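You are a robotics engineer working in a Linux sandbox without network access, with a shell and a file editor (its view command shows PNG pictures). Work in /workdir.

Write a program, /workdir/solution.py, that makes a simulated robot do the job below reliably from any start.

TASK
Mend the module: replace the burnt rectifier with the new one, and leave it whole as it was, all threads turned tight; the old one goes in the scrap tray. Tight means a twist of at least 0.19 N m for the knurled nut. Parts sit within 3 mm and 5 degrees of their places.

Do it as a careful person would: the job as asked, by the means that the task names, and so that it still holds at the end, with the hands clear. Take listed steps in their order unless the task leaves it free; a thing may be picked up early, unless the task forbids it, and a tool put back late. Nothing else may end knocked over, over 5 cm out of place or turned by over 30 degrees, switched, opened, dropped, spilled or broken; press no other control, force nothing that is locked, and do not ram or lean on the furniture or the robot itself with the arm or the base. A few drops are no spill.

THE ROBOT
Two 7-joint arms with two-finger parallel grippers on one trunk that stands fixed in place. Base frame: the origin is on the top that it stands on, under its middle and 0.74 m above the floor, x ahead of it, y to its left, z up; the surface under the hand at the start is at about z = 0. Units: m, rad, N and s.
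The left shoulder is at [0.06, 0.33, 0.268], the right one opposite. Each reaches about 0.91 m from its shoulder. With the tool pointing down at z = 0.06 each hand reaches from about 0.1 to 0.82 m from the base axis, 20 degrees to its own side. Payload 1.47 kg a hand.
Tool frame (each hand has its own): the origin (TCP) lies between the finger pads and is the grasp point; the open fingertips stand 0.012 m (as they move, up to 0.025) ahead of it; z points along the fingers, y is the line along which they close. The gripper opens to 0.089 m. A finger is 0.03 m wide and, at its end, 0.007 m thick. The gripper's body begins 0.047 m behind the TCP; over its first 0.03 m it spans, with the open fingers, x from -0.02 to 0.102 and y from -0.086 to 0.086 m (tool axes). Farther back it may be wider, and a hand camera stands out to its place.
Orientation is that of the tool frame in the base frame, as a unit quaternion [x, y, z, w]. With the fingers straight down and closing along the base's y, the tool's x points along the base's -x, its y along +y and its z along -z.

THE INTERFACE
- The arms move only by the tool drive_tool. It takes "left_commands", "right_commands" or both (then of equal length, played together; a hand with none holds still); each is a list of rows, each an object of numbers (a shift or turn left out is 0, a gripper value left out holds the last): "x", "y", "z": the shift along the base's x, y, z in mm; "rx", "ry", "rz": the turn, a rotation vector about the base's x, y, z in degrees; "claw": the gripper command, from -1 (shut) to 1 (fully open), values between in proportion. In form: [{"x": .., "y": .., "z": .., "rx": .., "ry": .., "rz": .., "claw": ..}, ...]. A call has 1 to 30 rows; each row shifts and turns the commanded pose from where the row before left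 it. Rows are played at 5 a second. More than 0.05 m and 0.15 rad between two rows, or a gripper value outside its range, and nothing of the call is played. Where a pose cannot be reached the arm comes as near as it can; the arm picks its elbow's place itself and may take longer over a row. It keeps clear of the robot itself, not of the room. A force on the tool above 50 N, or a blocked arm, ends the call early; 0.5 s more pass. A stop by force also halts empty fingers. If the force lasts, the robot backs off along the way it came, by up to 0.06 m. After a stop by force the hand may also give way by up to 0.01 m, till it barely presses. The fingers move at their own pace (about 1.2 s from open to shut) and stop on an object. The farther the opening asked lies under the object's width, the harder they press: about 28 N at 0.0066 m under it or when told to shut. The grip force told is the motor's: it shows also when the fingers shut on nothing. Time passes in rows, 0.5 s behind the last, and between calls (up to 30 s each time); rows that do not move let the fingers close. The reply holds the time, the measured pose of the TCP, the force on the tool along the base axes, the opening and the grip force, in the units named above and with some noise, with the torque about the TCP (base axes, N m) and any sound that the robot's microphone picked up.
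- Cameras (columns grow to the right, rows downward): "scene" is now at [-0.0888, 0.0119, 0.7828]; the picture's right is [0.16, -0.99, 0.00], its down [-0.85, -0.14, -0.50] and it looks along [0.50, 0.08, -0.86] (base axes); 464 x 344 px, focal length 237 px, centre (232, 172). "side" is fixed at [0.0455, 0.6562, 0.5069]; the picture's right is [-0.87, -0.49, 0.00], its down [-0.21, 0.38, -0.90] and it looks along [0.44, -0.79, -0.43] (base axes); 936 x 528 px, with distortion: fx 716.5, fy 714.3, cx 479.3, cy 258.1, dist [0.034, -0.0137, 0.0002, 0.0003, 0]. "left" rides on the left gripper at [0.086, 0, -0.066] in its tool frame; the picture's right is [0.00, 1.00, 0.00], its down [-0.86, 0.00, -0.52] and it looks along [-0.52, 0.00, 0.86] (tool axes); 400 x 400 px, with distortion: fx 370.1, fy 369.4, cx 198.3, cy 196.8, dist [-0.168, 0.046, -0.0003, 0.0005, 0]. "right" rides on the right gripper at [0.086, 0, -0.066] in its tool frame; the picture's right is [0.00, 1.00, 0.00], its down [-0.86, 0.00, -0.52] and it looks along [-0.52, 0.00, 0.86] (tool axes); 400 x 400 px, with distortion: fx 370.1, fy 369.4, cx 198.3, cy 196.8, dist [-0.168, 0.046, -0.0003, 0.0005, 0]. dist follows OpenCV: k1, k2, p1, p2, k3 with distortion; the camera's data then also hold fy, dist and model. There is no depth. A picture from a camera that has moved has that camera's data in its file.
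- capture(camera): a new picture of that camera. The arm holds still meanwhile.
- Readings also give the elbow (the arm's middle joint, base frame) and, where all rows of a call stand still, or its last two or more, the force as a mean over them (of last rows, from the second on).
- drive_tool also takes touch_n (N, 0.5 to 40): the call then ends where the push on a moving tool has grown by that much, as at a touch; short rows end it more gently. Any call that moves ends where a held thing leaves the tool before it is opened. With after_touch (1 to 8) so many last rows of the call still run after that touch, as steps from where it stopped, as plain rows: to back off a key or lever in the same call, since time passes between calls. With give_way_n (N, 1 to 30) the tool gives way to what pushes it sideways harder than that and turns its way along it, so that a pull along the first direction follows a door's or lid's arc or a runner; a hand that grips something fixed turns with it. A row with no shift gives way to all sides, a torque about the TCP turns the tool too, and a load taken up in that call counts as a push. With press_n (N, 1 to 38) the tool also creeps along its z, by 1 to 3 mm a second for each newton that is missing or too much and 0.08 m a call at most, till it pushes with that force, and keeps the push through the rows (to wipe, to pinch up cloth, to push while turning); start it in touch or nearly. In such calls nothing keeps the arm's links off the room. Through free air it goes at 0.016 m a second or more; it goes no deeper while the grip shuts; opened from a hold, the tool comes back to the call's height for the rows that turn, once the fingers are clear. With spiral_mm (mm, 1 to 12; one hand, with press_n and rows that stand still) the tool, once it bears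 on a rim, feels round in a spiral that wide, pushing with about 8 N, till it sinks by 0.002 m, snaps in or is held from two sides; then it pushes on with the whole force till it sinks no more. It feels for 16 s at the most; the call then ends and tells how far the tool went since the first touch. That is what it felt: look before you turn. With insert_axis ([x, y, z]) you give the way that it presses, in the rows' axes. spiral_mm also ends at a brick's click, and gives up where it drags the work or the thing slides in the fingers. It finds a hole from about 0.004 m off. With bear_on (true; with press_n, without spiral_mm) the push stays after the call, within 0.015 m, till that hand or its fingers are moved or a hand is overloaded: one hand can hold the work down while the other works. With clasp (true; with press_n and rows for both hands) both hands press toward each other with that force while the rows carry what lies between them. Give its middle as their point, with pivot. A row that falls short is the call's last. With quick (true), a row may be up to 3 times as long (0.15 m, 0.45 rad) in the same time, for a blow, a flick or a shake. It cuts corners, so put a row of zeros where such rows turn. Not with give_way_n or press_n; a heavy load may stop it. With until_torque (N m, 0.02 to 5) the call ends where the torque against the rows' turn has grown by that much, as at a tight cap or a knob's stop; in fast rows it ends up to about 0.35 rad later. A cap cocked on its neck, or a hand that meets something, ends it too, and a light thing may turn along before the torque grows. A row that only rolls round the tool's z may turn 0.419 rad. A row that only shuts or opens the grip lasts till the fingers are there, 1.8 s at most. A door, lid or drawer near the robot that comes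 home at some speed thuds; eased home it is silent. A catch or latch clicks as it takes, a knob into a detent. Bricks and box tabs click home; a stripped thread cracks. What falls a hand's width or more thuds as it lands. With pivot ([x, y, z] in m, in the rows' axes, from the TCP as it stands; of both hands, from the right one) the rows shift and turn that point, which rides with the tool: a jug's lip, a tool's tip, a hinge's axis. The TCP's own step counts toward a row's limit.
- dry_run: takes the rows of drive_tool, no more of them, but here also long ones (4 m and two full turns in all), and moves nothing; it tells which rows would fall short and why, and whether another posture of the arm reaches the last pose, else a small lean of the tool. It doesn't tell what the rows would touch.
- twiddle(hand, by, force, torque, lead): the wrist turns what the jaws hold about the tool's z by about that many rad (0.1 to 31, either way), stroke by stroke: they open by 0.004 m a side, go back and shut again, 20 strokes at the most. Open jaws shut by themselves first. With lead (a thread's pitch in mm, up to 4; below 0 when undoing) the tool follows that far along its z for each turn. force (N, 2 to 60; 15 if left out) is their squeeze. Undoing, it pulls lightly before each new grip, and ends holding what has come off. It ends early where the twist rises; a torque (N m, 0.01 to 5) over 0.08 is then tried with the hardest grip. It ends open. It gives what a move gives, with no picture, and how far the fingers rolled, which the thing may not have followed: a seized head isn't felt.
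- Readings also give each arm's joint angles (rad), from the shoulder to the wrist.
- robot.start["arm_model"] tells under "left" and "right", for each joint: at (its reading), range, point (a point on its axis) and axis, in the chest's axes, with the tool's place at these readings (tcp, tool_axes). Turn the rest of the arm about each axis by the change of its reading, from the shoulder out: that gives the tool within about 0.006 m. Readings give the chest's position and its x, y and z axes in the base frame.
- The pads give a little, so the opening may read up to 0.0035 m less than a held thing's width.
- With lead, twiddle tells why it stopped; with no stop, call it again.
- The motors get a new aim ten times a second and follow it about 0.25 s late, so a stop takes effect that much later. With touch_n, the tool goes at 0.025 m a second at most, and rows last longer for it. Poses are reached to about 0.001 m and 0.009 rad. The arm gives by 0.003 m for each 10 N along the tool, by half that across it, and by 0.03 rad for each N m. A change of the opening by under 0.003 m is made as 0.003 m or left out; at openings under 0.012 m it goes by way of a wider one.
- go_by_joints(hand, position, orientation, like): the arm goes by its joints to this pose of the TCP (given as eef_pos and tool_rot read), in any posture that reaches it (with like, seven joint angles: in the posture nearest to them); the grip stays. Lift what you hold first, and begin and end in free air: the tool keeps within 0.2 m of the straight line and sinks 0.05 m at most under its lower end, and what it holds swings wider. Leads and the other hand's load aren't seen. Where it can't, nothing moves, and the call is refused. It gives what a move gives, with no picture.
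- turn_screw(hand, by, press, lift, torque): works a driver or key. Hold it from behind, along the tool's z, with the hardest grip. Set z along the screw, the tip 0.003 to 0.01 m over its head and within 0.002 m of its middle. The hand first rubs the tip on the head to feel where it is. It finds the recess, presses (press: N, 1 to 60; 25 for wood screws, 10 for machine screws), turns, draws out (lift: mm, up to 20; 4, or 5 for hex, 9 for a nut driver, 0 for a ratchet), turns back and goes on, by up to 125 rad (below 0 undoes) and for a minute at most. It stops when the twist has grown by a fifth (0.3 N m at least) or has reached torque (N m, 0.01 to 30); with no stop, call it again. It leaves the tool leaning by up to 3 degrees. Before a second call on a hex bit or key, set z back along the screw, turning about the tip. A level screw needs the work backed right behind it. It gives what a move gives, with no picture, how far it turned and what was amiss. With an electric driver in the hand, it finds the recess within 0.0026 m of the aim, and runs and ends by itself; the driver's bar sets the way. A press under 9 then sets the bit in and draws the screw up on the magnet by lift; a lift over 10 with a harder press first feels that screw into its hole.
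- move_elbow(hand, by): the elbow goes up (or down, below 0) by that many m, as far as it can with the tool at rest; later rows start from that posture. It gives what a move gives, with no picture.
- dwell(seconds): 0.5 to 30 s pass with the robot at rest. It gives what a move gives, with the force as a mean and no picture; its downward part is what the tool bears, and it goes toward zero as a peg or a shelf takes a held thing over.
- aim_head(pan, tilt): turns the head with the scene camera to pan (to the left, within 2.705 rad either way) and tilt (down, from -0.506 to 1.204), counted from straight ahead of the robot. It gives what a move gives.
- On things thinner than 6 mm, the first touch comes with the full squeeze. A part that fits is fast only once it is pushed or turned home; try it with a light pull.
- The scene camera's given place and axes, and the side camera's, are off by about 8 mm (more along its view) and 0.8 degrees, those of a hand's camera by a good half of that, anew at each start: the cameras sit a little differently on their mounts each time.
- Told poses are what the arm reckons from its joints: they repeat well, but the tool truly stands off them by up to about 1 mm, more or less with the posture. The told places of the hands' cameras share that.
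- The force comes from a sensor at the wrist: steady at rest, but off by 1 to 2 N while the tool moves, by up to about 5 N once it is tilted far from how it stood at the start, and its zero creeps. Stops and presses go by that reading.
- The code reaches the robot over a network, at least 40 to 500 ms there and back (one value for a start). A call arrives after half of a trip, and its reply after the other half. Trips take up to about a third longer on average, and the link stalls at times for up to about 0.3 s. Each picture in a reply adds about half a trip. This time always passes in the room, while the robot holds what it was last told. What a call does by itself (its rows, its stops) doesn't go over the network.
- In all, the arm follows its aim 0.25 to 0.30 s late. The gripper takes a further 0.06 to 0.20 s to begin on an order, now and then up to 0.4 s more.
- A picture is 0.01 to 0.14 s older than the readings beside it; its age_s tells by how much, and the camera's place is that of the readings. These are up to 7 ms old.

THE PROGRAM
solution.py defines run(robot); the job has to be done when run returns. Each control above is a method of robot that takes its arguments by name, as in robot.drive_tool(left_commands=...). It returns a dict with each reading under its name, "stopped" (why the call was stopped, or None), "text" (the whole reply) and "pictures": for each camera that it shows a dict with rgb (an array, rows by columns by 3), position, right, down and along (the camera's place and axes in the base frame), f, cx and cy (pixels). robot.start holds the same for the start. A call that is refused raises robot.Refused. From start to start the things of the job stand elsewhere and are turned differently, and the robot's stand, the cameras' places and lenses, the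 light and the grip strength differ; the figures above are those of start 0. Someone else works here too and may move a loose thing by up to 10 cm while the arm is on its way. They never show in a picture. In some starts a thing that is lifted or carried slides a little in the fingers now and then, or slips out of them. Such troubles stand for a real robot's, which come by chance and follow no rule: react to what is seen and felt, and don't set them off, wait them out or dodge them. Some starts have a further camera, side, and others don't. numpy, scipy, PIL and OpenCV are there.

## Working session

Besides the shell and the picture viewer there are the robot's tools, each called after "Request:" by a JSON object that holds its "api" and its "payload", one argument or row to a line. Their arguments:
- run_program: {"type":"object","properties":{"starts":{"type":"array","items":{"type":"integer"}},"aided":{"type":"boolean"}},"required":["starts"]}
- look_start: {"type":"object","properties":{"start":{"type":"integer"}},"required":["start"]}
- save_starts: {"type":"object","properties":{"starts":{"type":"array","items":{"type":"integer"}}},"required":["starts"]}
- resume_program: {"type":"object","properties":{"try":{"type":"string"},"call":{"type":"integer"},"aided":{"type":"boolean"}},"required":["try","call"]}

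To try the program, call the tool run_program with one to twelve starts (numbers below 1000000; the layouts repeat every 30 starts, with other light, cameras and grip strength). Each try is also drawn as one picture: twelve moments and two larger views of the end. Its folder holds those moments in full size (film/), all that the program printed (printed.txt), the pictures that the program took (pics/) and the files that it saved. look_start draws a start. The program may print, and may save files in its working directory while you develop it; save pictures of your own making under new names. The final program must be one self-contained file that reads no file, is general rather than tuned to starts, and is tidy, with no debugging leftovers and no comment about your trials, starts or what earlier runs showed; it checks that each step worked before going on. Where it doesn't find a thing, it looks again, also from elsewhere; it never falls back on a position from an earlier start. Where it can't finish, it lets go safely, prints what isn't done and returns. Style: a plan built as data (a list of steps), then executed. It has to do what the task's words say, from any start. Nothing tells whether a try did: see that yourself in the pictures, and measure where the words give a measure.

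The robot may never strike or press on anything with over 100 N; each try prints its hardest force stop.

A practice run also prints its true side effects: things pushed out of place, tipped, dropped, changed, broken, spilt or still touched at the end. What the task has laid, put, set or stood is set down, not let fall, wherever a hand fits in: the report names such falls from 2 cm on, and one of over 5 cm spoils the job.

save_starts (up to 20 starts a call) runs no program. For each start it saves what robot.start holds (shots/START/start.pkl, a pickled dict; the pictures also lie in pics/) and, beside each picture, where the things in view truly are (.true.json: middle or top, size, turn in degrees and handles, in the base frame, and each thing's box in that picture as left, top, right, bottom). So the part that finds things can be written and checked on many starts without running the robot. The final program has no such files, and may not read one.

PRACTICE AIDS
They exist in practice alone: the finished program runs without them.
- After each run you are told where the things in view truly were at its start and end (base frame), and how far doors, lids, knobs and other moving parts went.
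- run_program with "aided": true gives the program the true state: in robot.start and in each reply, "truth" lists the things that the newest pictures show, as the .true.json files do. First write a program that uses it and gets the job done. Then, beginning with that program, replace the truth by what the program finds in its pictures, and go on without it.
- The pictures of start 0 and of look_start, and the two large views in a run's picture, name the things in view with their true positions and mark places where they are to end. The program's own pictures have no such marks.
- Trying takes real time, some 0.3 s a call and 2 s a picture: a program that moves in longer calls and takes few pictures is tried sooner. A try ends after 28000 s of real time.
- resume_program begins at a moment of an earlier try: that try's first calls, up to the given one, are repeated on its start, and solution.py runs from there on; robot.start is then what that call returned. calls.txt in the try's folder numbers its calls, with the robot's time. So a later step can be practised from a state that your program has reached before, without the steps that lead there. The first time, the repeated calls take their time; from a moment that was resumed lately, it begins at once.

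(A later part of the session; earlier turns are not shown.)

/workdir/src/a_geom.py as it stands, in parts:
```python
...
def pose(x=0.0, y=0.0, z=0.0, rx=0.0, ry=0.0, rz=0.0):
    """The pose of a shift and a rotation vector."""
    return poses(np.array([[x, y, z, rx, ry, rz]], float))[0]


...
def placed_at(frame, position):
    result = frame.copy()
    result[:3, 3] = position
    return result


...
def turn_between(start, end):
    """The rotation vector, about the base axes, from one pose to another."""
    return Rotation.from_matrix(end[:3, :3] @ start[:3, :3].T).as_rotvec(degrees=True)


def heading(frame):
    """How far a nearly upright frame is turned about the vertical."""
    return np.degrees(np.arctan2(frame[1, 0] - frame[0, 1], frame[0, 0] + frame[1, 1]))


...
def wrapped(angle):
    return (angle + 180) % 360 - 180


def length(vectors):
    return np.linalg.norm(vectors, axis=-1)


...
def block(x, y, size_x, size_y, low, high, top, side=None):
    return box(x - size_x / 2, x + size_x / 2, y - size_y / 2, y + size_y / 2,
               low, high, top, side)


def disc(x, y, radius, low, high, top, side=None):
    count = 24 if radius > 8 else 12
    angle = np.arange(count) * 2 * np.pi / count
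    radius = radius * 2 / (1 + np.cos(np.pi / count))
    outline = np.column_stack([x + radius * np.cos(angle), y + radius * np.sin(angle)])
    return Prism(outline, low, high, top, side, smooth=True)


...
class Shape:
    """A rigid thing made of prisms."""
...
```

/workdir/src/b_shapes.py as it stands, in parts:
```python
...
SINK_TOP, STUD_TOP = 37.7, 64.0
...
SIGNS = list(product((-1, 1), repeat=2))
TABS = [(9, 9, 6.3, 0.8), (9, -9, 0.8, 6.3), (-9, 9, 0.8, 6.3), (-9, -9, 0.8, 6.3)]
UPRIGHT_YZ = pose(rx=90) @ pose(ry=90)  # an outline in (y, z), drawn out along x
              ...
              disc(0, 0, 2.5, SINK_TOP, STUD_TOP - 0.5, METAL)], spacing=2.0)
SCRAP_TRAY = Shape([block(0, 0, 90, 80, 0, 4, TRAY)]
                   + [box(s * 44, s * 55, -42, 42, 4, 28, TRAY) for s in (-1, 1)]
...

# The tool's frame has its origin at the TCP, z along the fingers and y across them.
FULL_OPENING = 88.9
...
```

```bash
cd /workdir; python3 - <<'E'
import re
s=open('src/b_shapes.py').read()
a=s.index('NEST = '); b=s.index('SCRAP_TRAY')
s=s[:a]+'''NEST = Shape([box(sx * 37, sx * 64.1, sy * 36, sy * 44.5, 0, 16, NAVY) for sx, sy in SIGNS]
             + [box(sx * 56, sx * 64.1, sy * 17.5, sy * 36, 0, 16, NAVY) for sx, sy in SIGNS]
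             + [box(-6, 6, s * 36, s * 42.6, 0, 16, NAVY) for s in (-1, 1)]
             + [box(s * 56, s * 62.6, -6, 6, 0, 16, NAVY) for s in (-1, 1)], spacing=3.0)
SINK = Shape([block(0, 0, 110, 70, 31.6, SINK_TOP, METAL),
              block(0, 0, 109.9, 69.9, 0, 31.6, UNKNOWN),
              block(0, 0, 29, 31, SINK_TOP, SINK_TOP + 0.25, PAD),
              block(-16.6, 0, 2.6, 24, SINK_TOP, SINK_TOP + 3, METAL),
              block(16.6, 0, 2.6, 24, SINK_TOP, SINK_TOP + 3, METAL),
              disc(38, 28, 4.5, SINK_TOP, SINK_TOP + 0.2, RED),
              disc(0, 0, 2.4, SINK_TOP, STUD_TOP - 0.5, TAB)], spacing=2.0)
'''+s[b:]
s=s.replace('TABS = [(9, 9,','TABS = [(8.1, 9,')
a=s.index('BOARD = '); b=s.index('# The tool')
s=s[:a]+'''BOARD = Shape([block(0, 0, 66, 42, 0, 2.4, GREEN),
               block(27.5, 0, 11, 24, 2.4, 14, RED),
               block(-27.5, 0, 11, 24, 2.4, 14, BLACK),
               disc(0, 0, 2.6, 2.4, 2.5, UNKNOWN)]
              + [disc(sx * 27.5, sy * 6, 3.1, 14, 14.25, TAB) for sx, sy in SIGNS], spacing=1.5)
NUT = Shape([disc(0, 0, 5.3, 0, 16, BRASS),
             disc(0, 0, 13.1, 16, 27, BLACK),
             disc(0, 0, 2.7, 27, 27.1, UNKNOWN)])

'''+s[b:]
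open('src/b_shapes.py','w').write(s)
E
cat > src/g_arm.py <<'E'
# ------------------------------------------------------------------ the arm

DOWN = pose(ry=180)  # fingers down, closing along the base's y
SHOULDER = {"left": np.array([60.0, 330.0]), "right": np.array([60.0, -330.0])}
ROW_KEYS = ("x", "y", "z", "rx", "ry", "rz")


class Trouble(Exception):
    """A step did not work out."""


def tool_pose(position, yaw, pitch=0.0):
    return pose(*position, rz=yaw) @ DOWN @ pose(ry=pitch)


class Arm:
    """One arm with its gripper."""

    def __init__(self, robot, hand):
        self.robot, self.hand = robot, hand
        self.note(robot.start)
        self.aim = self.tool

    def note(self, reply):
        self.reply = reply
        self.tool = placed_at(np.eye(4), 1000 * np.array(reply[self.hand + "_eef_pos"]))
        self.tool[:3, :3] = Rotation.from_quat(reply[self.hand + "_tool_rot"]).as_matrix()
        self.opening = 1000 * reply[self.hand + "_gripper_width"]

    def call(self, control, **options):
        """Use a control that leaves the arm at a pose of its own choosing."""
        self.note(getattr(self.robot, control)(hand=self.hand, **options))
        self.aim = self.tool
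        return self.reply["stopped"] or ""

    def drive(self, rows, **options):
        """Play rows; tells why they were stopped, if they were."""
        for first in range(0, len(rows), 30):
            commands = {self.hand + "_commands": rows[first:first + 30]}
            self.note(self.robot.drive_tool(**commands, **options))
            if self.reply["stopped"]:
                self.aim = self.tool
                break
        return self.reply["stopped"] or ""

    def bearing(self, frame):
        offset = frame[:2, 3] - SHOULDER[self.hand]
        return np.degrees(np.arctan2(offset[1], offset[0]))

    def twist(self, frame):
        """The wrist's turn from the middle of its range, which ends near 175 either way."""
        return wrapped(heading(frame @ DOWN) - self.bearing(frame) + 180)

    def path(self, start, end, shift=35.0):
        """Poses along a straight line, turning the way that the wrist's range allows."""
        yaws = [self.bearing(f) - 180 + self.twist(f) for f in (start, end)]
        if abs(wrapped(yaws[1] - yaws[0])) < 30:
            yaws[1] = yaws[0] + wrapped(yaws[1] - yaws[0])
        leans = [turn_between(pose(rz=y) @ DOWN, f) for y, f in zip(yaws, (start, end))]
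        turn = abs(yaws[1] - yaws[0]) + length(leans[1] - leans[0])
        count = int(np.ceil(max(length(end[:3, 3] - start[:3, 3]) / shift, turn / 8.0, 1)))
        return [pose(*(start[:3, 3] * (1 - s) + end[:3, 3] * s),
                     *(leans[0] * (1 - s) + leans[1] * s))
                @ pose(rz=yaws[0] * (1 - s) + yaws[1] * s) @ DOWN
                for s in np.linspace(0, 1, count + 1)]

    @staticmethod
    def rows(frames):
        return [dict(zip(ROW_KEYS, map(float, [*(b[:3, 3] - a[:3, 3]), *turn_between(a, b)])))
                for a, b in zip(frames, frames[1:])]

    def claw(self, opening):
        return {"claw": float(np.clip(2 * opening / FULL_OPENING - 1, -1, 1))}

    def move(self, *targets, opening=None, shift=35.0, within=1.5):
        """Go through free air by way of the targets; tells why it was stopped, if it was."""
        frames = [self.aim]
        for target in targets:
            frames += self.path(frames[-1], target, shift)[1:] + [target]
        rows = self.rows(frames) + [{}]
        if opening is not None:
            rows[0].update(self.claw(opening))
        self.aim = frames[-1]
        stopped = self.drive(rows)
        for _ in range(3):
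            miss, turn = length(self.aim[:3, 3] - self.tool[:3, 3]), turn_between(self.tool, self.aim)
            if stopped or (miss < within and length(turn) < 0.8):
                break
            if miss > 10 or length(turn) > 5:
                self.aim = self.tool
                return "the arm fell short"
            stopped = self.drive(self.rows([self.tool, self.aim]) + [{}])
        return stopped

    def feel(self, target, force, shift=2.0):
        """Go toward a pose slowly until something is touched; tells whether it was."""
        rows = self.rows(self.path(self.aim, target, shift))
        self.aim = target
        return self.drive(rows, touch_n=force)

    def set_opening(self, opening):
        self.drive([self.claw(opening)])


E
cat > tools/collect.py <<'E'
import pickle
def run(robot):
    T={t['name']:t for t in robot.start['truth'] if 'centre' in t}
    a=Arm(robot,'right'); b=Arm(robot,'left')
    data=dict(truth=T,start={k:v for k,v in robot.start.items() if k!='pictures'},views=[],start_pics={k:robot.start['pictures'][k] for k in ('scene','right')})
    print(b.move(tool_pose([270,430,330],-20)))
    r=robot.aim_head(pan=0.0,tilt=1.15); print(list(r['pictures']))
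    data['scene']=robot.capture(camera='scene')['pictures']['scene']
    m=1000*np.array(T['heat sink']['centre']); m[2]=60; n=1000*np.array(T['new rectifier']['centre'])
    def shot(tag,t,d,tw,pitch,opening=None):
        f=tool_pose(t,0); yaw=a.bearing(f)-180+tw
        f=tool_pose([0,0,0],yaw,pitch); f[:3,3]=np.array(t)-f[:3,:3]@(np.array([-0.5156,0,0.8568])*d+[86,0,-66])
        rows=a.rows([a.aim]+a.path(a.aim,f,100)[1:][::3]+[f])
        dr=robot.dry_run(right_commands=rows)
        if tag=='m0' or 'short' in dr['text']: print(tag,{k:v for k,v in dr.items() if k not in('truth','pictures')})
        s=a.move(f,opening=opening)
        print(tag,s,round(a.twist(a.tool)),a.reply['right_joint angles'])
        data['views'].append(dict(tag=tag,pic=robot.capture(camera='right')['pictures']['right'],tool=a.tool,opening=a.opening))
    shot('m0',m,260,120,0)
    for i,tw in enumerate((135,45,-45,-135)): shot(f'm{i+1}',m,180,tw,[0,20,0,-10][i])
    shot('s0',n+[30,-60,0],420,-45,20)
    shot('s1',n+[-40,50,0],420,60,20)
    n[2]=25
    shot('n0',n,230,100,0); shot('n1',n,230,-20,0,60); shot('n2',n,230,-130,0,35)
    pickle.dump(data,open('data.pkl','wb'))
E
cat src/[a-g]_*.py tools/collect.py > solution.py
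```

```text
(no output)
```

Request:
{"api": "run_program", "payload": {
  "starts": [1,25],
  "aided": true
}}

```text
start 1: the program ran to its end; ended at 43 s after 33 calls; force stops 0; side effects: none; picture: runs/009_start1/film.png
truly, at the start (base frame, m): new rectifier middle [0.317, -0.212, 0.02], turned -51.0 degrees; link board middle [0.313, 0.03, 0.071], turned -90.0 degrees; knurled nut middle [0.313, 0.03, 0.08], turned -90.0 degrees; burnt rectifier middle [0.313, 0.03, 0.063], turned -90.0 degrees; scrap tray top [0.353, 0.195, 0.019], turned -90.0 degrees; scrap tray middle [0.353, 0.195, 0.029], turned -90.0 degrees; heat sink middle [0.313, 0.03, 0.047], turned -90.0 degrees; leaflet middle [0.564, 0.03, 0.148], turned -90.0 degrees; rework pallet middle [0.393, 0.03, 0.016], turned -90.0 degrees
truly, at the end (base frame, m): new rectifier middle [0.317, -0.212, 0.02], turned -51.0 degrees; link board middle [0.313, 0.03, 0.071], turned -90.0 degrees; knurled nut middle [0.313, 0.03, 0.08], turned -90.0 degrees; burnt rectifier middle [0.313, 0.03, 0.063], turned -90.0 degrees; scrap tray top [0.353, 0.195, 0.019], turned -90.0 degrees; heat sink middle [0.313, 0.03, 0.047], turned -90.0 degrees; rework pallet middle [0.393, 0.03, 0.016], turned -90.0 degrees; leaflet middle [0.564, 0.03, 0.148], turned -90.0 degrees; scrap tray middle [0.353, 0.195, 0.029], turned -90.0 degrees; blue plug middle [0.282, 0.735, 0.007], turned -90.0 degrees

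[]
m0 {'stopped': None, 'text': 'every row is in reach', 'every row is in reach': ''}
m0  114 [1.182, -0.162, -0.117, 2.251, -0.024, 1.049, -1.977]
m1  134 [1.143, -0.009, -0.175, 2.295, 0.0, 0.857, -2.344]
m2  47 [1.016, -0.155, -0.185, 2.539, 0.456, 0.581, -1.276]
m3  -44 [0.923, 0.023, 0.024, 2.258, -0.002, 0.862, 0.773]
m4  -133 [0.829, -0.101, 0.038, 2.438, 0.218, 0.705, 2.105]
s0  -42 [0.658, -0.805, -0.201, 2.433, -0.464, 1.353, 1.161]
s1  56 [1.494, -1.084, -0.595, 2.438, -0.33, 1.396, -0.59]
n0  93 [1.538, -0.965, -0.922, 2.733, -0.77, 1.239, -0.979]
n1  -18 [1.154, -0.585, -0.735, 2.663, -0.464, 0.988, 0.696]
n2  -125 [0.658, -0.691, -0.323, 2.824, -0.244, 0.998, 2.379]

start 25: the program ran to its end; ended at 48 s after 34 calls; force stops 0; side effects: none; picture: runs/009_start25/film.png
truly, at the start (base frame, m): new rectifier middle [0.367, -0.124, 0.026], turned -112.0 degrees; link board middle [0.313, -0.02, 0.071], turned -90.0 degrees; knurled nut middle [0.313, -0.02, 0.08], turned -90.0 degrees; scrap tray top [0.353, 0.145, 0.019], turned -90.0 degrees; scrap tray middle [0.353, 0.145, 0.029], turned -90.0 degrees; leaflet middle [0.564, -0.02, 0.148], turned -90.0 degrees; heat sink middle [0.313, -0.02, 0.047], turned -90.0 degrees; rework pallet middle [0.393, -0.02, 0.016], turned -90.0 degrees
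truly, at the end (base frame, m): new rectifier middle [0.367, -0.124, 0.026], turned -112.0 degrees; link board middle [0.313, -0.02, 0.071], turned -90.0 degrees; knurled nut middle [0.313, -0.02, 0.08], turned -90.0 degrees; scrap tray top [0.353, 0.145, 0.019], turned -90.0 degrees; heat sink middle [0.313, -0.02, 0.047], turned -90.0 degrees; rework pallet middle [0.393, -0.02, 0.016], turned -90.0 degrees; leaflet middle [0.564, -0.02, 0.148], turned -90.0 degrees; scrap tray middle [0.353, 0.145, 0.029], turned -90.0 degrees; blue plug middle [0.282, 0.685, 0.007], turned -90.0 degrees

[]
m0 {'stopped': None, 'text': 'every row is in reach', 'every row is in reach': ''}
m0  113 [1.573, -0.346, -0.531, 2.374, -0.197, 1.075, -1.815]
m1  134 [1.583, -0.18, -0.679, 2.438, -0.152, 0.845, -2.225]
m2  48 [1.333, -0.349, -0.611, 2.677, 0.152, 0.552, -1.063]
m3  -44 [1.063, -0.11, -0.19, 2.407, -0.024, 0.84, 0.789]
m4  -133 [0.935, -0.239, -0.145, 2.578, 0.159, 0.695, 2.149]
s0  -43 [0.906, -0.538, -0.288, 2.244, -0.468, 1.262, 1.129]
s1  57 [1.641, -0.695, -0.731, 2.213, -0.202, 1.237, -0.78]
n0  95 [1.749, -0.494, -1.025, 2.503, -0.513, 0.977, -1.243]
n1  -19 [1.401, -0.195, -0.82, 2.4, -0.187, 0.888, 0.471]
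n2  -126 [1.023, -0.351, -0.49, 2.571, -0.213, 0.894, 2.374]
```

```bash
cd /workdir; sed -i "s/^        print(tag,s,round.*/        if s: print(tag,s)/; s/if tag=='m0' or 'short'/if 'every row' not/; s/; print(list(r\['pictures'\]))//; s/print(b.move(tool_pose(\[270,430,330\],-20)))/b.move(tool_pose([270,430,330],-20))/" tools/collect.py; cat src/[a-g]_*.py tools/collect.py > solution.py
```

```text
(no output)
```

Request:
{"api": "run_program", "payload": {
  "starts": [4,7,15,20,28,26,33,43,47,49,62,78],
  "aided": true
}}

```text
start 4: the program ran to its end; ended at 45 s after 35 calls; force stops 0; side effects: none; picture: runs/010_start4/film.png
truly, at the start (base frame, m): new rectifier middle [0.329, -0.016, 0.026], turned -66.0 degrees; link board middle [0.263, -0.02, 0.071], turned -90.0 degrees; knurled nut middle [0.263, -0.02, 0.08], turned -90.0 degrees; burnt rectifier middle [0.263, -0.02, 0.063], turned -90.0 degrees; scrap tray top [0.303, 0.145, 0.019], turned -90.0 degrees; leaflet middle [0.514, -0.02, 0.148], turned -90.0 degrees; scrap tray middle [0.303, 0.145, 0.029], turned -90.0 degrees; rework pallet middle [0.343, -0.02, 0.016], turned -90.0 degrees; heat sink middle [0.263, -0.02, 0.047], turned -90.0 degrees
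truly, at the end (base frame, m): new rectifier middle [0.329, -0.016, 0.026], turned -66.0 degrees; link board middle [0.263, -0.02, 0.071], turned -90.0 degrees; knurled nut middle [0.263, -0.02, 0.08], turned -90.0 degrees; burnt rectifier middle [0.263, -0.02, 0.063], turned -90.0 degrees; scrap tray top [0.303, 0.145, 0.019], turned -90.0 degrees; heat sink middle [0.263, -0.02, 0.047], turned -90.0 degrees; rework pallet middle [0.343, -0.02, 0.016], turned -90.0 degrees; leaflet middle [0.514, -0.02, 0.148], turned -90.0 degrees; scrap tray middle [0.303, 0.145, 0.029], turned -90.0 degrees; blue plug middle [0.232, 0.685, 0.007], turned -90.0 degrees; test meter middle [0.462, 0.72, 0.07], turned -90.0 degrees

start 7: the program ran to its end; ended at 46 s after 35 calls; force stops 0; side effects: none; picture: runs/010_start7/film.png
truly, at the start (base frame, m): new rectifier middle [0.309, -0.217, 0.011], turned 12.0 degrees; link board middle [0.313, 0.03, 0.071], turned -90.0 degrees; knurled nut middle [0.313, 0.03, 0.08], turned -90.0 degrees; burnt rectifier middle [0.313, 0.03, 0.063], turned -90.0 degrees; scrap tray top [0.353, 0.195, 0.019], turned -90.0 degrees; scrap tray middle [0.353, 0.195, 0.029], turned -90.0 degrees; leaflet middle [0.564, 0.03, 0.148], turned -90.0 degrees; heat sink middle [0.313, 0.03, 0.047], turned -90.0 degrees; rework pallet middle [0.393, 0.03, 0.016], turned -90.0 degrees
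truly, at the end (base frame, m): new rectifier middle [0.309, -0.217, 0.011], turned 12.0 degrees; link board middle [0.313, 0.03, 0.071], turned -90.0 degrees; knurled nut middle [0.313, 0.03, 0.08], turned -90.0 degrees; burnt rectifier middle [0.313, 0.03, 0.063], turned -90.0 degrees; scrap tray top [0.353, 0.195, 0.019], turned -90.0 degrees; heat sink middle [0.313, 0.03, 0.047], turned -90.0 degrees; rework pallet middle [0.393, 0.03, 0.016], turned -90.0 degrees; leaflet middle [0.564, 0.03, 0.148], turned -90.0 degrees; scrap tray middle [0.353, 0.195, 0.029], turned -90.0 degrees; blue plug middle [0.282, 0.735, 0.007], turned -90.0 degrees

start 15: the program ran to its end; ended at 43 s after 35 calls; force stops 0; side effects: none; picture: runs/010_start15/film.png
truly, at the start (base frame, m): new rectifier middle [0.416, -0.316, 0.019], turned -135.0 degrees; link board middle [0.363, -0.07, 0.071], turned -90.0 degrees; knurled nut middle [0.363, -0.07, 0.08], turned -90.0 degrees; burnt rectifier middle [0.363, -0.07, 0.063], turned -90.0 degrees; scrap tray top [0.403, 0.095, 0.019], turned -90.0 degrees; scrap tray middle [0.403, 0.095, 0.029], turned -90.0 degrees; heat sink middle [0.363, -0.07, 0.047], turned -90.0 degrees; leaflet middle [0.614, -0.07, 0.148], turned -90.0 degrees; rework pallet middle [0.443, -0.07, 0.016], turned -90.0 degrees
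truly, at the end (base frame, m): new rectifier middle [0.416, -0.316, 0.019], turned -135.0 degrees; link board middle [0.363, -0.07, 0.071], turned -90.0 degrees; knurled nut middle [0.363, -0.07, 0.08], turned -90.0 degrees; burnt rectifier middle [0.363, -0.07, 0.063], turned -90.0 degrees; scrap tray top [0.403, 0.095, 0.019], turned -90.0 degrees; heat sink middle [0.363, -0.07, 0.047], turned -90.0 degrees; rework pallet middle [0.443, -0.07, 0.016], turned -90.0 degrees; leaflet middle [0.614, -0.07, 0.148], turned -90.0 degrees

start 20: the program ran to its end; ended at 48 s after 36 calls; force stops 0; side effects: none; picture: runs/010_start20/film.png
truly, at the start (base frame, m): new rectifier middle [0.254, -0.278, 0.011], turned -38.0 degrees; link board middle [0.263, -0.02, 0.071], turned -90.0 degrees; knurled nut middle [0.263, -0.02, 0.08], turned -90.0 degrees; burnt rectifier middle [0.263, -0.02, 0.063], turned -90.0 degrees; scrap tray top [0.303, 0.145, 0.019], turned -90.0 degrees; leaflet middle [0.514, -0.02, 0.148], turned -90.0 degrees; scrap tray middle [0.303, 0.145, 0.029], turned -90.0 degrees; heat sink middle [0.263, -0.02, 0.047], turned -90.0 degrees; rework pallet middle [0.343, -0.02, 0.016], turned -90.0 degrees
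truly, at the end (base frame, m): new rectifier middle [0.254, -0.278, 0.011], turned -38.0 degrees; link board middle [0.263, -0.02, 0.071], turned -90.0 degrees; knurled nut middle [0.263, -0.02, 0.08], turned -90.0 degrees; burnt rectifier middle [0.263, -0.02, 0.063], turned -90.0 degrees; scrap tray top [0.303, 0.145, 0.019], turned -90.0 degrees; heat sink middle [0.263, -0.02, 0.047], turned -90.0 degrees; rework pallet middle [0.343, -0.02, 0.016], turned -90.0 degrees; leaflet middle [0.514, -0.02, 0.148], turned -90.0 degrees; blue plug middle [0.232, 0.685, 0.007], turned -90.0 degrees; scrap tray middle [0.303, 0.145, 0.029], turned -90.0 degrees; test meter middle [0.462, 0.72, 0.07], turned -90.0 degrees

start 28: the program ran to its end; ended at 41 s after 33 calls; force stops 0; side effects: none; picture: runs/010_start28/film.png
truly, at the start (base frame, m): new rectifier middle [0.467, -0.053, 0.026], turned 127.0 degrees; link board middle [0.377, -0.076, 0.071], turned -45.0 degrees; knurled nut middle [0.377, -0.076, 0.08], turned -45.0 degrees; burnt rectifier middle [0.377, -0.076, 0.063], turned -45.0 degrees; scrap tray top [0.289, 0.069, 0.019], turned -45.0 degrees; leaflet middle [0.554, 0.102, 0.148], turned -45.0 degrees; scrap tray middle [0.289, 0.069, 0.029], turned -45.0 degrees; heat sink middle [0.377, -0.076, 0.047], turned -45.0 degrees; rework pallet middle [0.433, -0.019, 0.016], turned -45.0 degrees
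truly, at the end (base frame, m): new rectifier middle [0.467, -0.053, 0.026], turned 127.0 degrees; link board middle [0.377, -0.076, 0.071], turned -45.0 degrees; knurled nut middle [0.377, -0.076, 0.08], turned -45.0 degrees; burnt rectifier middle [0.377, -0.076, 0.063], turned -45.0 degrees; scrap tray top [0.289, 0.069, 0.019], turned -45.0 degrees; heat sink middle [0.377, -0.076, 0.047], turned -45.0 degrees; rework pallet middle [0.433, -0.019, 0.016], turned -45.0 degrees; leaflet middle [0.554, 0.102, 0.148], turned -45.0 degrees; scrap tray middle [0.289, 0.069, 0.029], turned -45.0 degrees; test meter middle [-0.005, 0.589, 0.07], turned -45.0 degrees

start 26: the program ran to its end; ended at 41 s after 34 calls; force stops 0; side effects: none; picture: runs/010_start26/film.png
truly, at the start (base frame, m): new rectifier middle [0.307, -0.007, 0.026], turned -82.0 degrees; link board middle [0.363, 0.08, 0.071], turned -90.0 degrees; knurled nut middle [0.363, 0.08, 0.08], turned -90.0 degrees; burnt rectifier middle [0.363, 0.08, 0.063], turned -90.0 degrees; scrap tray top [0.403, 0.245, 0.019], turned -90.0 degrees; scrap tray middle [0.403, 0.245, 0.029], turned -90.0 degrees; heat sink middle [0.363, 0.08, 0.047], turned -90.0 degrees; rework pallet middle [0.443, 0.08, 0.016], turned -90.0 degrees; leaflet middle [0.614, 0.08, 0.148], turned -90.0 degrees
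truly, at the end (base frame, m): new rectifier middle [0.307, -0.007, 0.026], turned -82.0 degrees; link board middle [0.363, 0.08, 0.071], turned -90.0 degrees; knurled nut middle [0.363, 0.08, 0.08], turned -90.0 degrees; burnt rectifier middle [0.363, 0.08, 0.063], turned -90.0 degrees; scrap tray top [0.403, 0.245, 0.019], turned -90.0 degrees; heat sink middle [0.363, 0.08, 0.047], turned -90.0 degrees; rework pallet middle [0.443, 0.08, 0.016], turned -90.0 degrees; leaflet middle [0.614, 0.08, 0.148], turned -90.0 degrees; scrap tray middle [0.403, 0.245, 0.029], turned -90.0 degrees

start 33: the program ran to its end; ended at 45 s after 34 calls; force stops 0; side effects: none; picture: runs/010_start33/film.png
truly, at the start (base frame, m): new rectifier middle [0.168, -0.05, 0.026], turned 159.0 degrees; link board middle [0.263, 0.03, 0.071], turned -90.0 degrees; knurled nut middle [0.263, 0.03, 0.08], turned -90.0 degrees; burnt rectifier middle [0.263, 0.03, 0.063], turned -90.0 degrees; scrap tray top [0.303, 0.195, 0.019], turned -90.0 degrees; leaflet middle [0.514, 0.03, 0.148], turned -90.0 degrees; scrap tray middle [0.303, 0.195, 0.029], turned -90.0 degrees; heat sink middle [0.263, 0.03, 0.047], turned -90.0 degrees; rework pallet middle [0.343, 0.03, 0.016], turned -90.0 degrees
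truly, at the end (base frame, m): new rectifier middle [0.168, -0.05, 0.026], turned 159.0 degrees; link board middle [0.263, 0.03, 0.071], turned -90.0 degrees; knurled nut middle [0.263, 0.03, 0.08], turned -90.0 degrees; burnt rectifier middle [0.263, 0.03, 0.063], turned -90.0 degrees; scrap tray top [0.303, 0.195, 0.019], turned -90.0 degrees; heat sink middle [0.263, 0.03, 0.047], turned -90.0 degrees; rework pallet middle [0.343, 0.03, 0.016], turned -90.0 degrees; scrap tray middle [0.303, 0.195, 0.029], turned -90.0 degrees; leaflet middle [0.514, 0.03, 0.148], turned -90.0 degrees; blue plug middle [0.232, 0.735, 0.007], turned -90.0 degrees

start 43: the program ran to its end; ended at 44 s after 33 calls; force stops 0; side effects: none; picture: runs/010_start43/film.png
truly, at the start (base frame, m): new rectifier middle [0.313, -0.016, 0.026], turned 9.0 degrees; link board middle [0.413, 0.03, 0.071], turned -90.0 degrees; knurled nut middle [0.413, 0.03, 0.08], turned -90.0 degrees; burnt rectifier middle [0.413, 0.03, 0.063], turned -90.0 degrees; scrap tray top [0.453, 0.195, 0.019], turned -90.0 degrees; scrap tray middle [0.453, 0.195, 0.029], turned -90.0 degrees; heat sink middle [0.413, 0.03, 0.047], turned -90.0 degrees; rework pallet middle [0.493, 0.03, 0.016], turned -90.0 degrees; leaflet middle [0.664, 0.03, 0.148], turned -90.0 degrees
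truly, at the end (base frame, m): new rectifier middle [0.313, -0.016, 0.026], turned 9.0 degrees; link board middle [0.413, 0.03, 0.071], turned -90.0 degrees; knurled nut middle [0.413, 0.03, 0.08], turned -90.0 degrees; burnt rectifier middle [0.413, 0.03, 0.063], turned -90.0 degrees; scrap tray top [0.453, 0.195, 0.019], turned -90.0 degrees; heat sink middle [0.413, 0.03, 0.047], turned -90.0 degrees; rework pallet middle [0.493, 0.03, 0.016], turned -90.0 degrees; scrap tray middle [0.453, 0.195, 0.029], turned -90.0 degrees; leaflet middle [0.664, 0.03, 0.148], turned -90.0 degrees

start 47: the program ran to its end; ended at 44 s after 35 calls; force stops 0; side effects: none; picture: runs/010_start47/film.png
truly, at the start (base frame, m): new rectifier middle [0.2, -0.017, 0.026], turned 91.0 degrees; link board middle [0.263, 0.03, 0.071], turned -90.0 degrees; knurled nut middle [0.263, 0.03, 0.08], turned -90.0 degrees; burnt rectifier middle [0.263, 0.03, 0.063], turned -90.0 degrees; scrap tray top [0.303, 0.195, 0.019], turned -90.0 degrees; leaflet middle [0.514, 0.03, 0.148], turned -90.0 degrees; heat sink middle [0.263, 0.03, 0.047], turned -90.0 degrees; rework pallet middle [0.343, 0.03, 0.016], turned -90.0 degrees; scrap tray middle [0.303, 0.195, 0.029], turned -90.0 degrees
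truly, at the end (base frame, m): new rectifier middle [0.2, -0.017, 0.026], turned 91.0 degrees; link board middle [0.263, 0.03, 0.071], turned -90.0 degrees; knurled nut middle [0.263, 0.03, 0.08], turned -90.0 degrees; burnt rectifier middle [0.263, 0.03, 0.063], turned -90.0 degrees; scrap tray top [0.303, 0.195, 0.019], turned -90.0 degrees; heat sink middle [0.263, 0.03, 0.047], turned -90.0 degrees; rework pallet middle [0.343, 0.03, 0.016], turned -90.0 degrees; scrap tray middle [0.303, 0.195, 0.029], turned -90.0 degrees; leaflet middle [0.514, 0.03, 0.148], turned -90.0 degrees; blue plug middle [0.232, 0.735, 0.007], turned -90.0 degrees

start 49: the program ran to its end; ended at 45 s after 34 calls; force stops 0; side effects: none; picture: runs/010_start49/film.png
truly, at the start (base frame, m): new rectifier middle [0.494, -0.054, 0.026], turned 9.0 degrees; link board middle [0.413, -0.02, 0.071], turned -90.0 degrees; knurled nut middle [0.413, -0.02, 0.08], turned -90.0 degrees; burnt rectifier middle [0.413, -0.02, 0.063], turned -90.0 degrees; scrap tray top [0.453, 0.145, 0.019], turned -90.0 degrees; scrap tray middle [0.453, 0.145, 0.029], turned -90.0 degrees; heat sink middle [0.413, -0.02, 0.047], turned -90.0 degrees; rework pallet middle [0.493, -0.02, 0.016], turned -90.0 degrees; leaflet middle [0.664, -0.02, 0.148], turned -90.0 degrees
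truly, at the end (base frame, m): new rectifier middle [0.494, -0.054, 0.026], turned 9.0 degrees; link board middle [0.413, -0.02, 0.071], turned -90.0 degrees; knurled nut middle [0.413, -0.02, 0.08], turned -90.0 degrees; burnt rectifier middle [0.413, -0.02, 0.063], turned -90.0 degrees; scrap tray top [0.453, 0.145, 0.019], turned -90.0 degrees; heat sink middle [0.413, -0.02, 0.047], turned -90.0 degrees; rework pallet middle [0.493, -0.02, 0.016], turned -90.0 degrees; leaflet middle [0.664, -0.02, 0.148], turned -90.0 degrees; scrap tray middle [0.453, 0.145, 0.029], turned -90.0 degrees; blue plug middle [0.382, 0.685, 0.007], turned -90.0 degrees

start 62: the program ran to its end; ended at 44 s after 34 calls; force stops 0; side effects: none; picture: runs/010_start62/film.png
truly, at the start (base frame, m): new rectifier middle [0.435, -0.025, 0.026], turned 164.0 degrees; link board middle [0.363, -0.02, 0.071], turned -90.0 degrees; knurled nut middle [0.363, -0.02, 0.08], turned -90.0 degrees; burnt rectifier middle [0.363, -0.02, 0.063], turned -90.0 degrees; scrap tray top [0.403, 0.145, 0.019], turned -90.0 degrees; scrap tray middle [0.403, 0.145, 0.029], turned -90.0 degrees; heat sink middle [0.363, -0.02, 0.047], turned -90.0 degrees; rework pallet middle [0.443, -0.02, 0.016], turned -90.0 degrees; leaflet middle [0.614, -0.02, 0.148], turned -90.0 degrees
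truly, at the end (base frame, m): new rectifier middle [0.435, -0.025, 0.026], turned 164.0 degrees; link board middle [0.363, -0.02, 0.071], turned -90.0 degrees; knurled nut middle [0.363, -0.02, 0.08], turned -90.0 degrees; burnt rectifier middle [0.363, -0.02, 0.063], turned -90.0 degrees; scrap tray top [0.403, 0.145, 0.019], turned -90.0 degrees; heat sink middle [0.363, -0.02, 0.047], turned -90.0 degrees; rework pallet middle [0.443, -0.02, 0.016], turned -90.0 degrees; leaflet middle [0.614, -0.02, 0.148], turned -90.0 degrees; scrap tray middle [0.403, 0.145, 0.029], turned -90.0 degrees

start 78: the program ran to its end; ended at 42 s after 34 calls; force stops 0; side effects: none; picture: runs/010_start78/film.png
truly, at the start (base frame, m): new rectifier middle [0.27, -0.249, 0.026], turned 60.0 degrees; link board middle [0.263, -0.02, 0.071], turned -90.0 degrees; knurled nut middle [0.263, -0.02, 0.08], turned -90.0 degrees; burnt rectifier middle [0.263, -0.02, 0.063], turned -90.0 degrees; scrap tray top [0.303, 0.145, 0.019], turned -90.0 degrees; leaflet middle [0.514, -0.02, 0.148], turned -90.0 degrees; scrap tray middle [0.303, 0.145, 0.029], turned -90.0 degrees; rework pallet middle [0.343, -0.02, 0.016], turned -90.0 degrees; heat sink middle [0.263, -0.02, 0.047], turned -90.0 degrees
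truly, at the end (base frame, m): new rectifier middle [0.27, -0.249, 0.026], turned 60.0 degrees; link board middle [0.263, -0.02, 0.071], turned -90.0 degrees; knurled nut middle [0.263, -0.02, 0.08], turned -90.0 degrees; burnt rectifier middle [0.263, -0.02, 0.063], turned -90.0 degrees; scrap tray top [0.303, 0.145, 0.019], turned -90.0 degrees; heat sink middle [0.263, -0.02, 0.047], turned -90.0 degrees; rework pallet middle [0.343, -0.02, 0.016], turned -90.0 degrees; leaflet middle [0.514, -0.02, 0.148], turned -90.0 degrees; blue plug middle [0.232, 0.685, 0.007], turned -90.0 degrees; scrap tray middle [0.303, 0.145, 0.029], turned -90.0 degrees; test meter middle [0.462, 0.72, 0.07], turned -90.0 degrees
```

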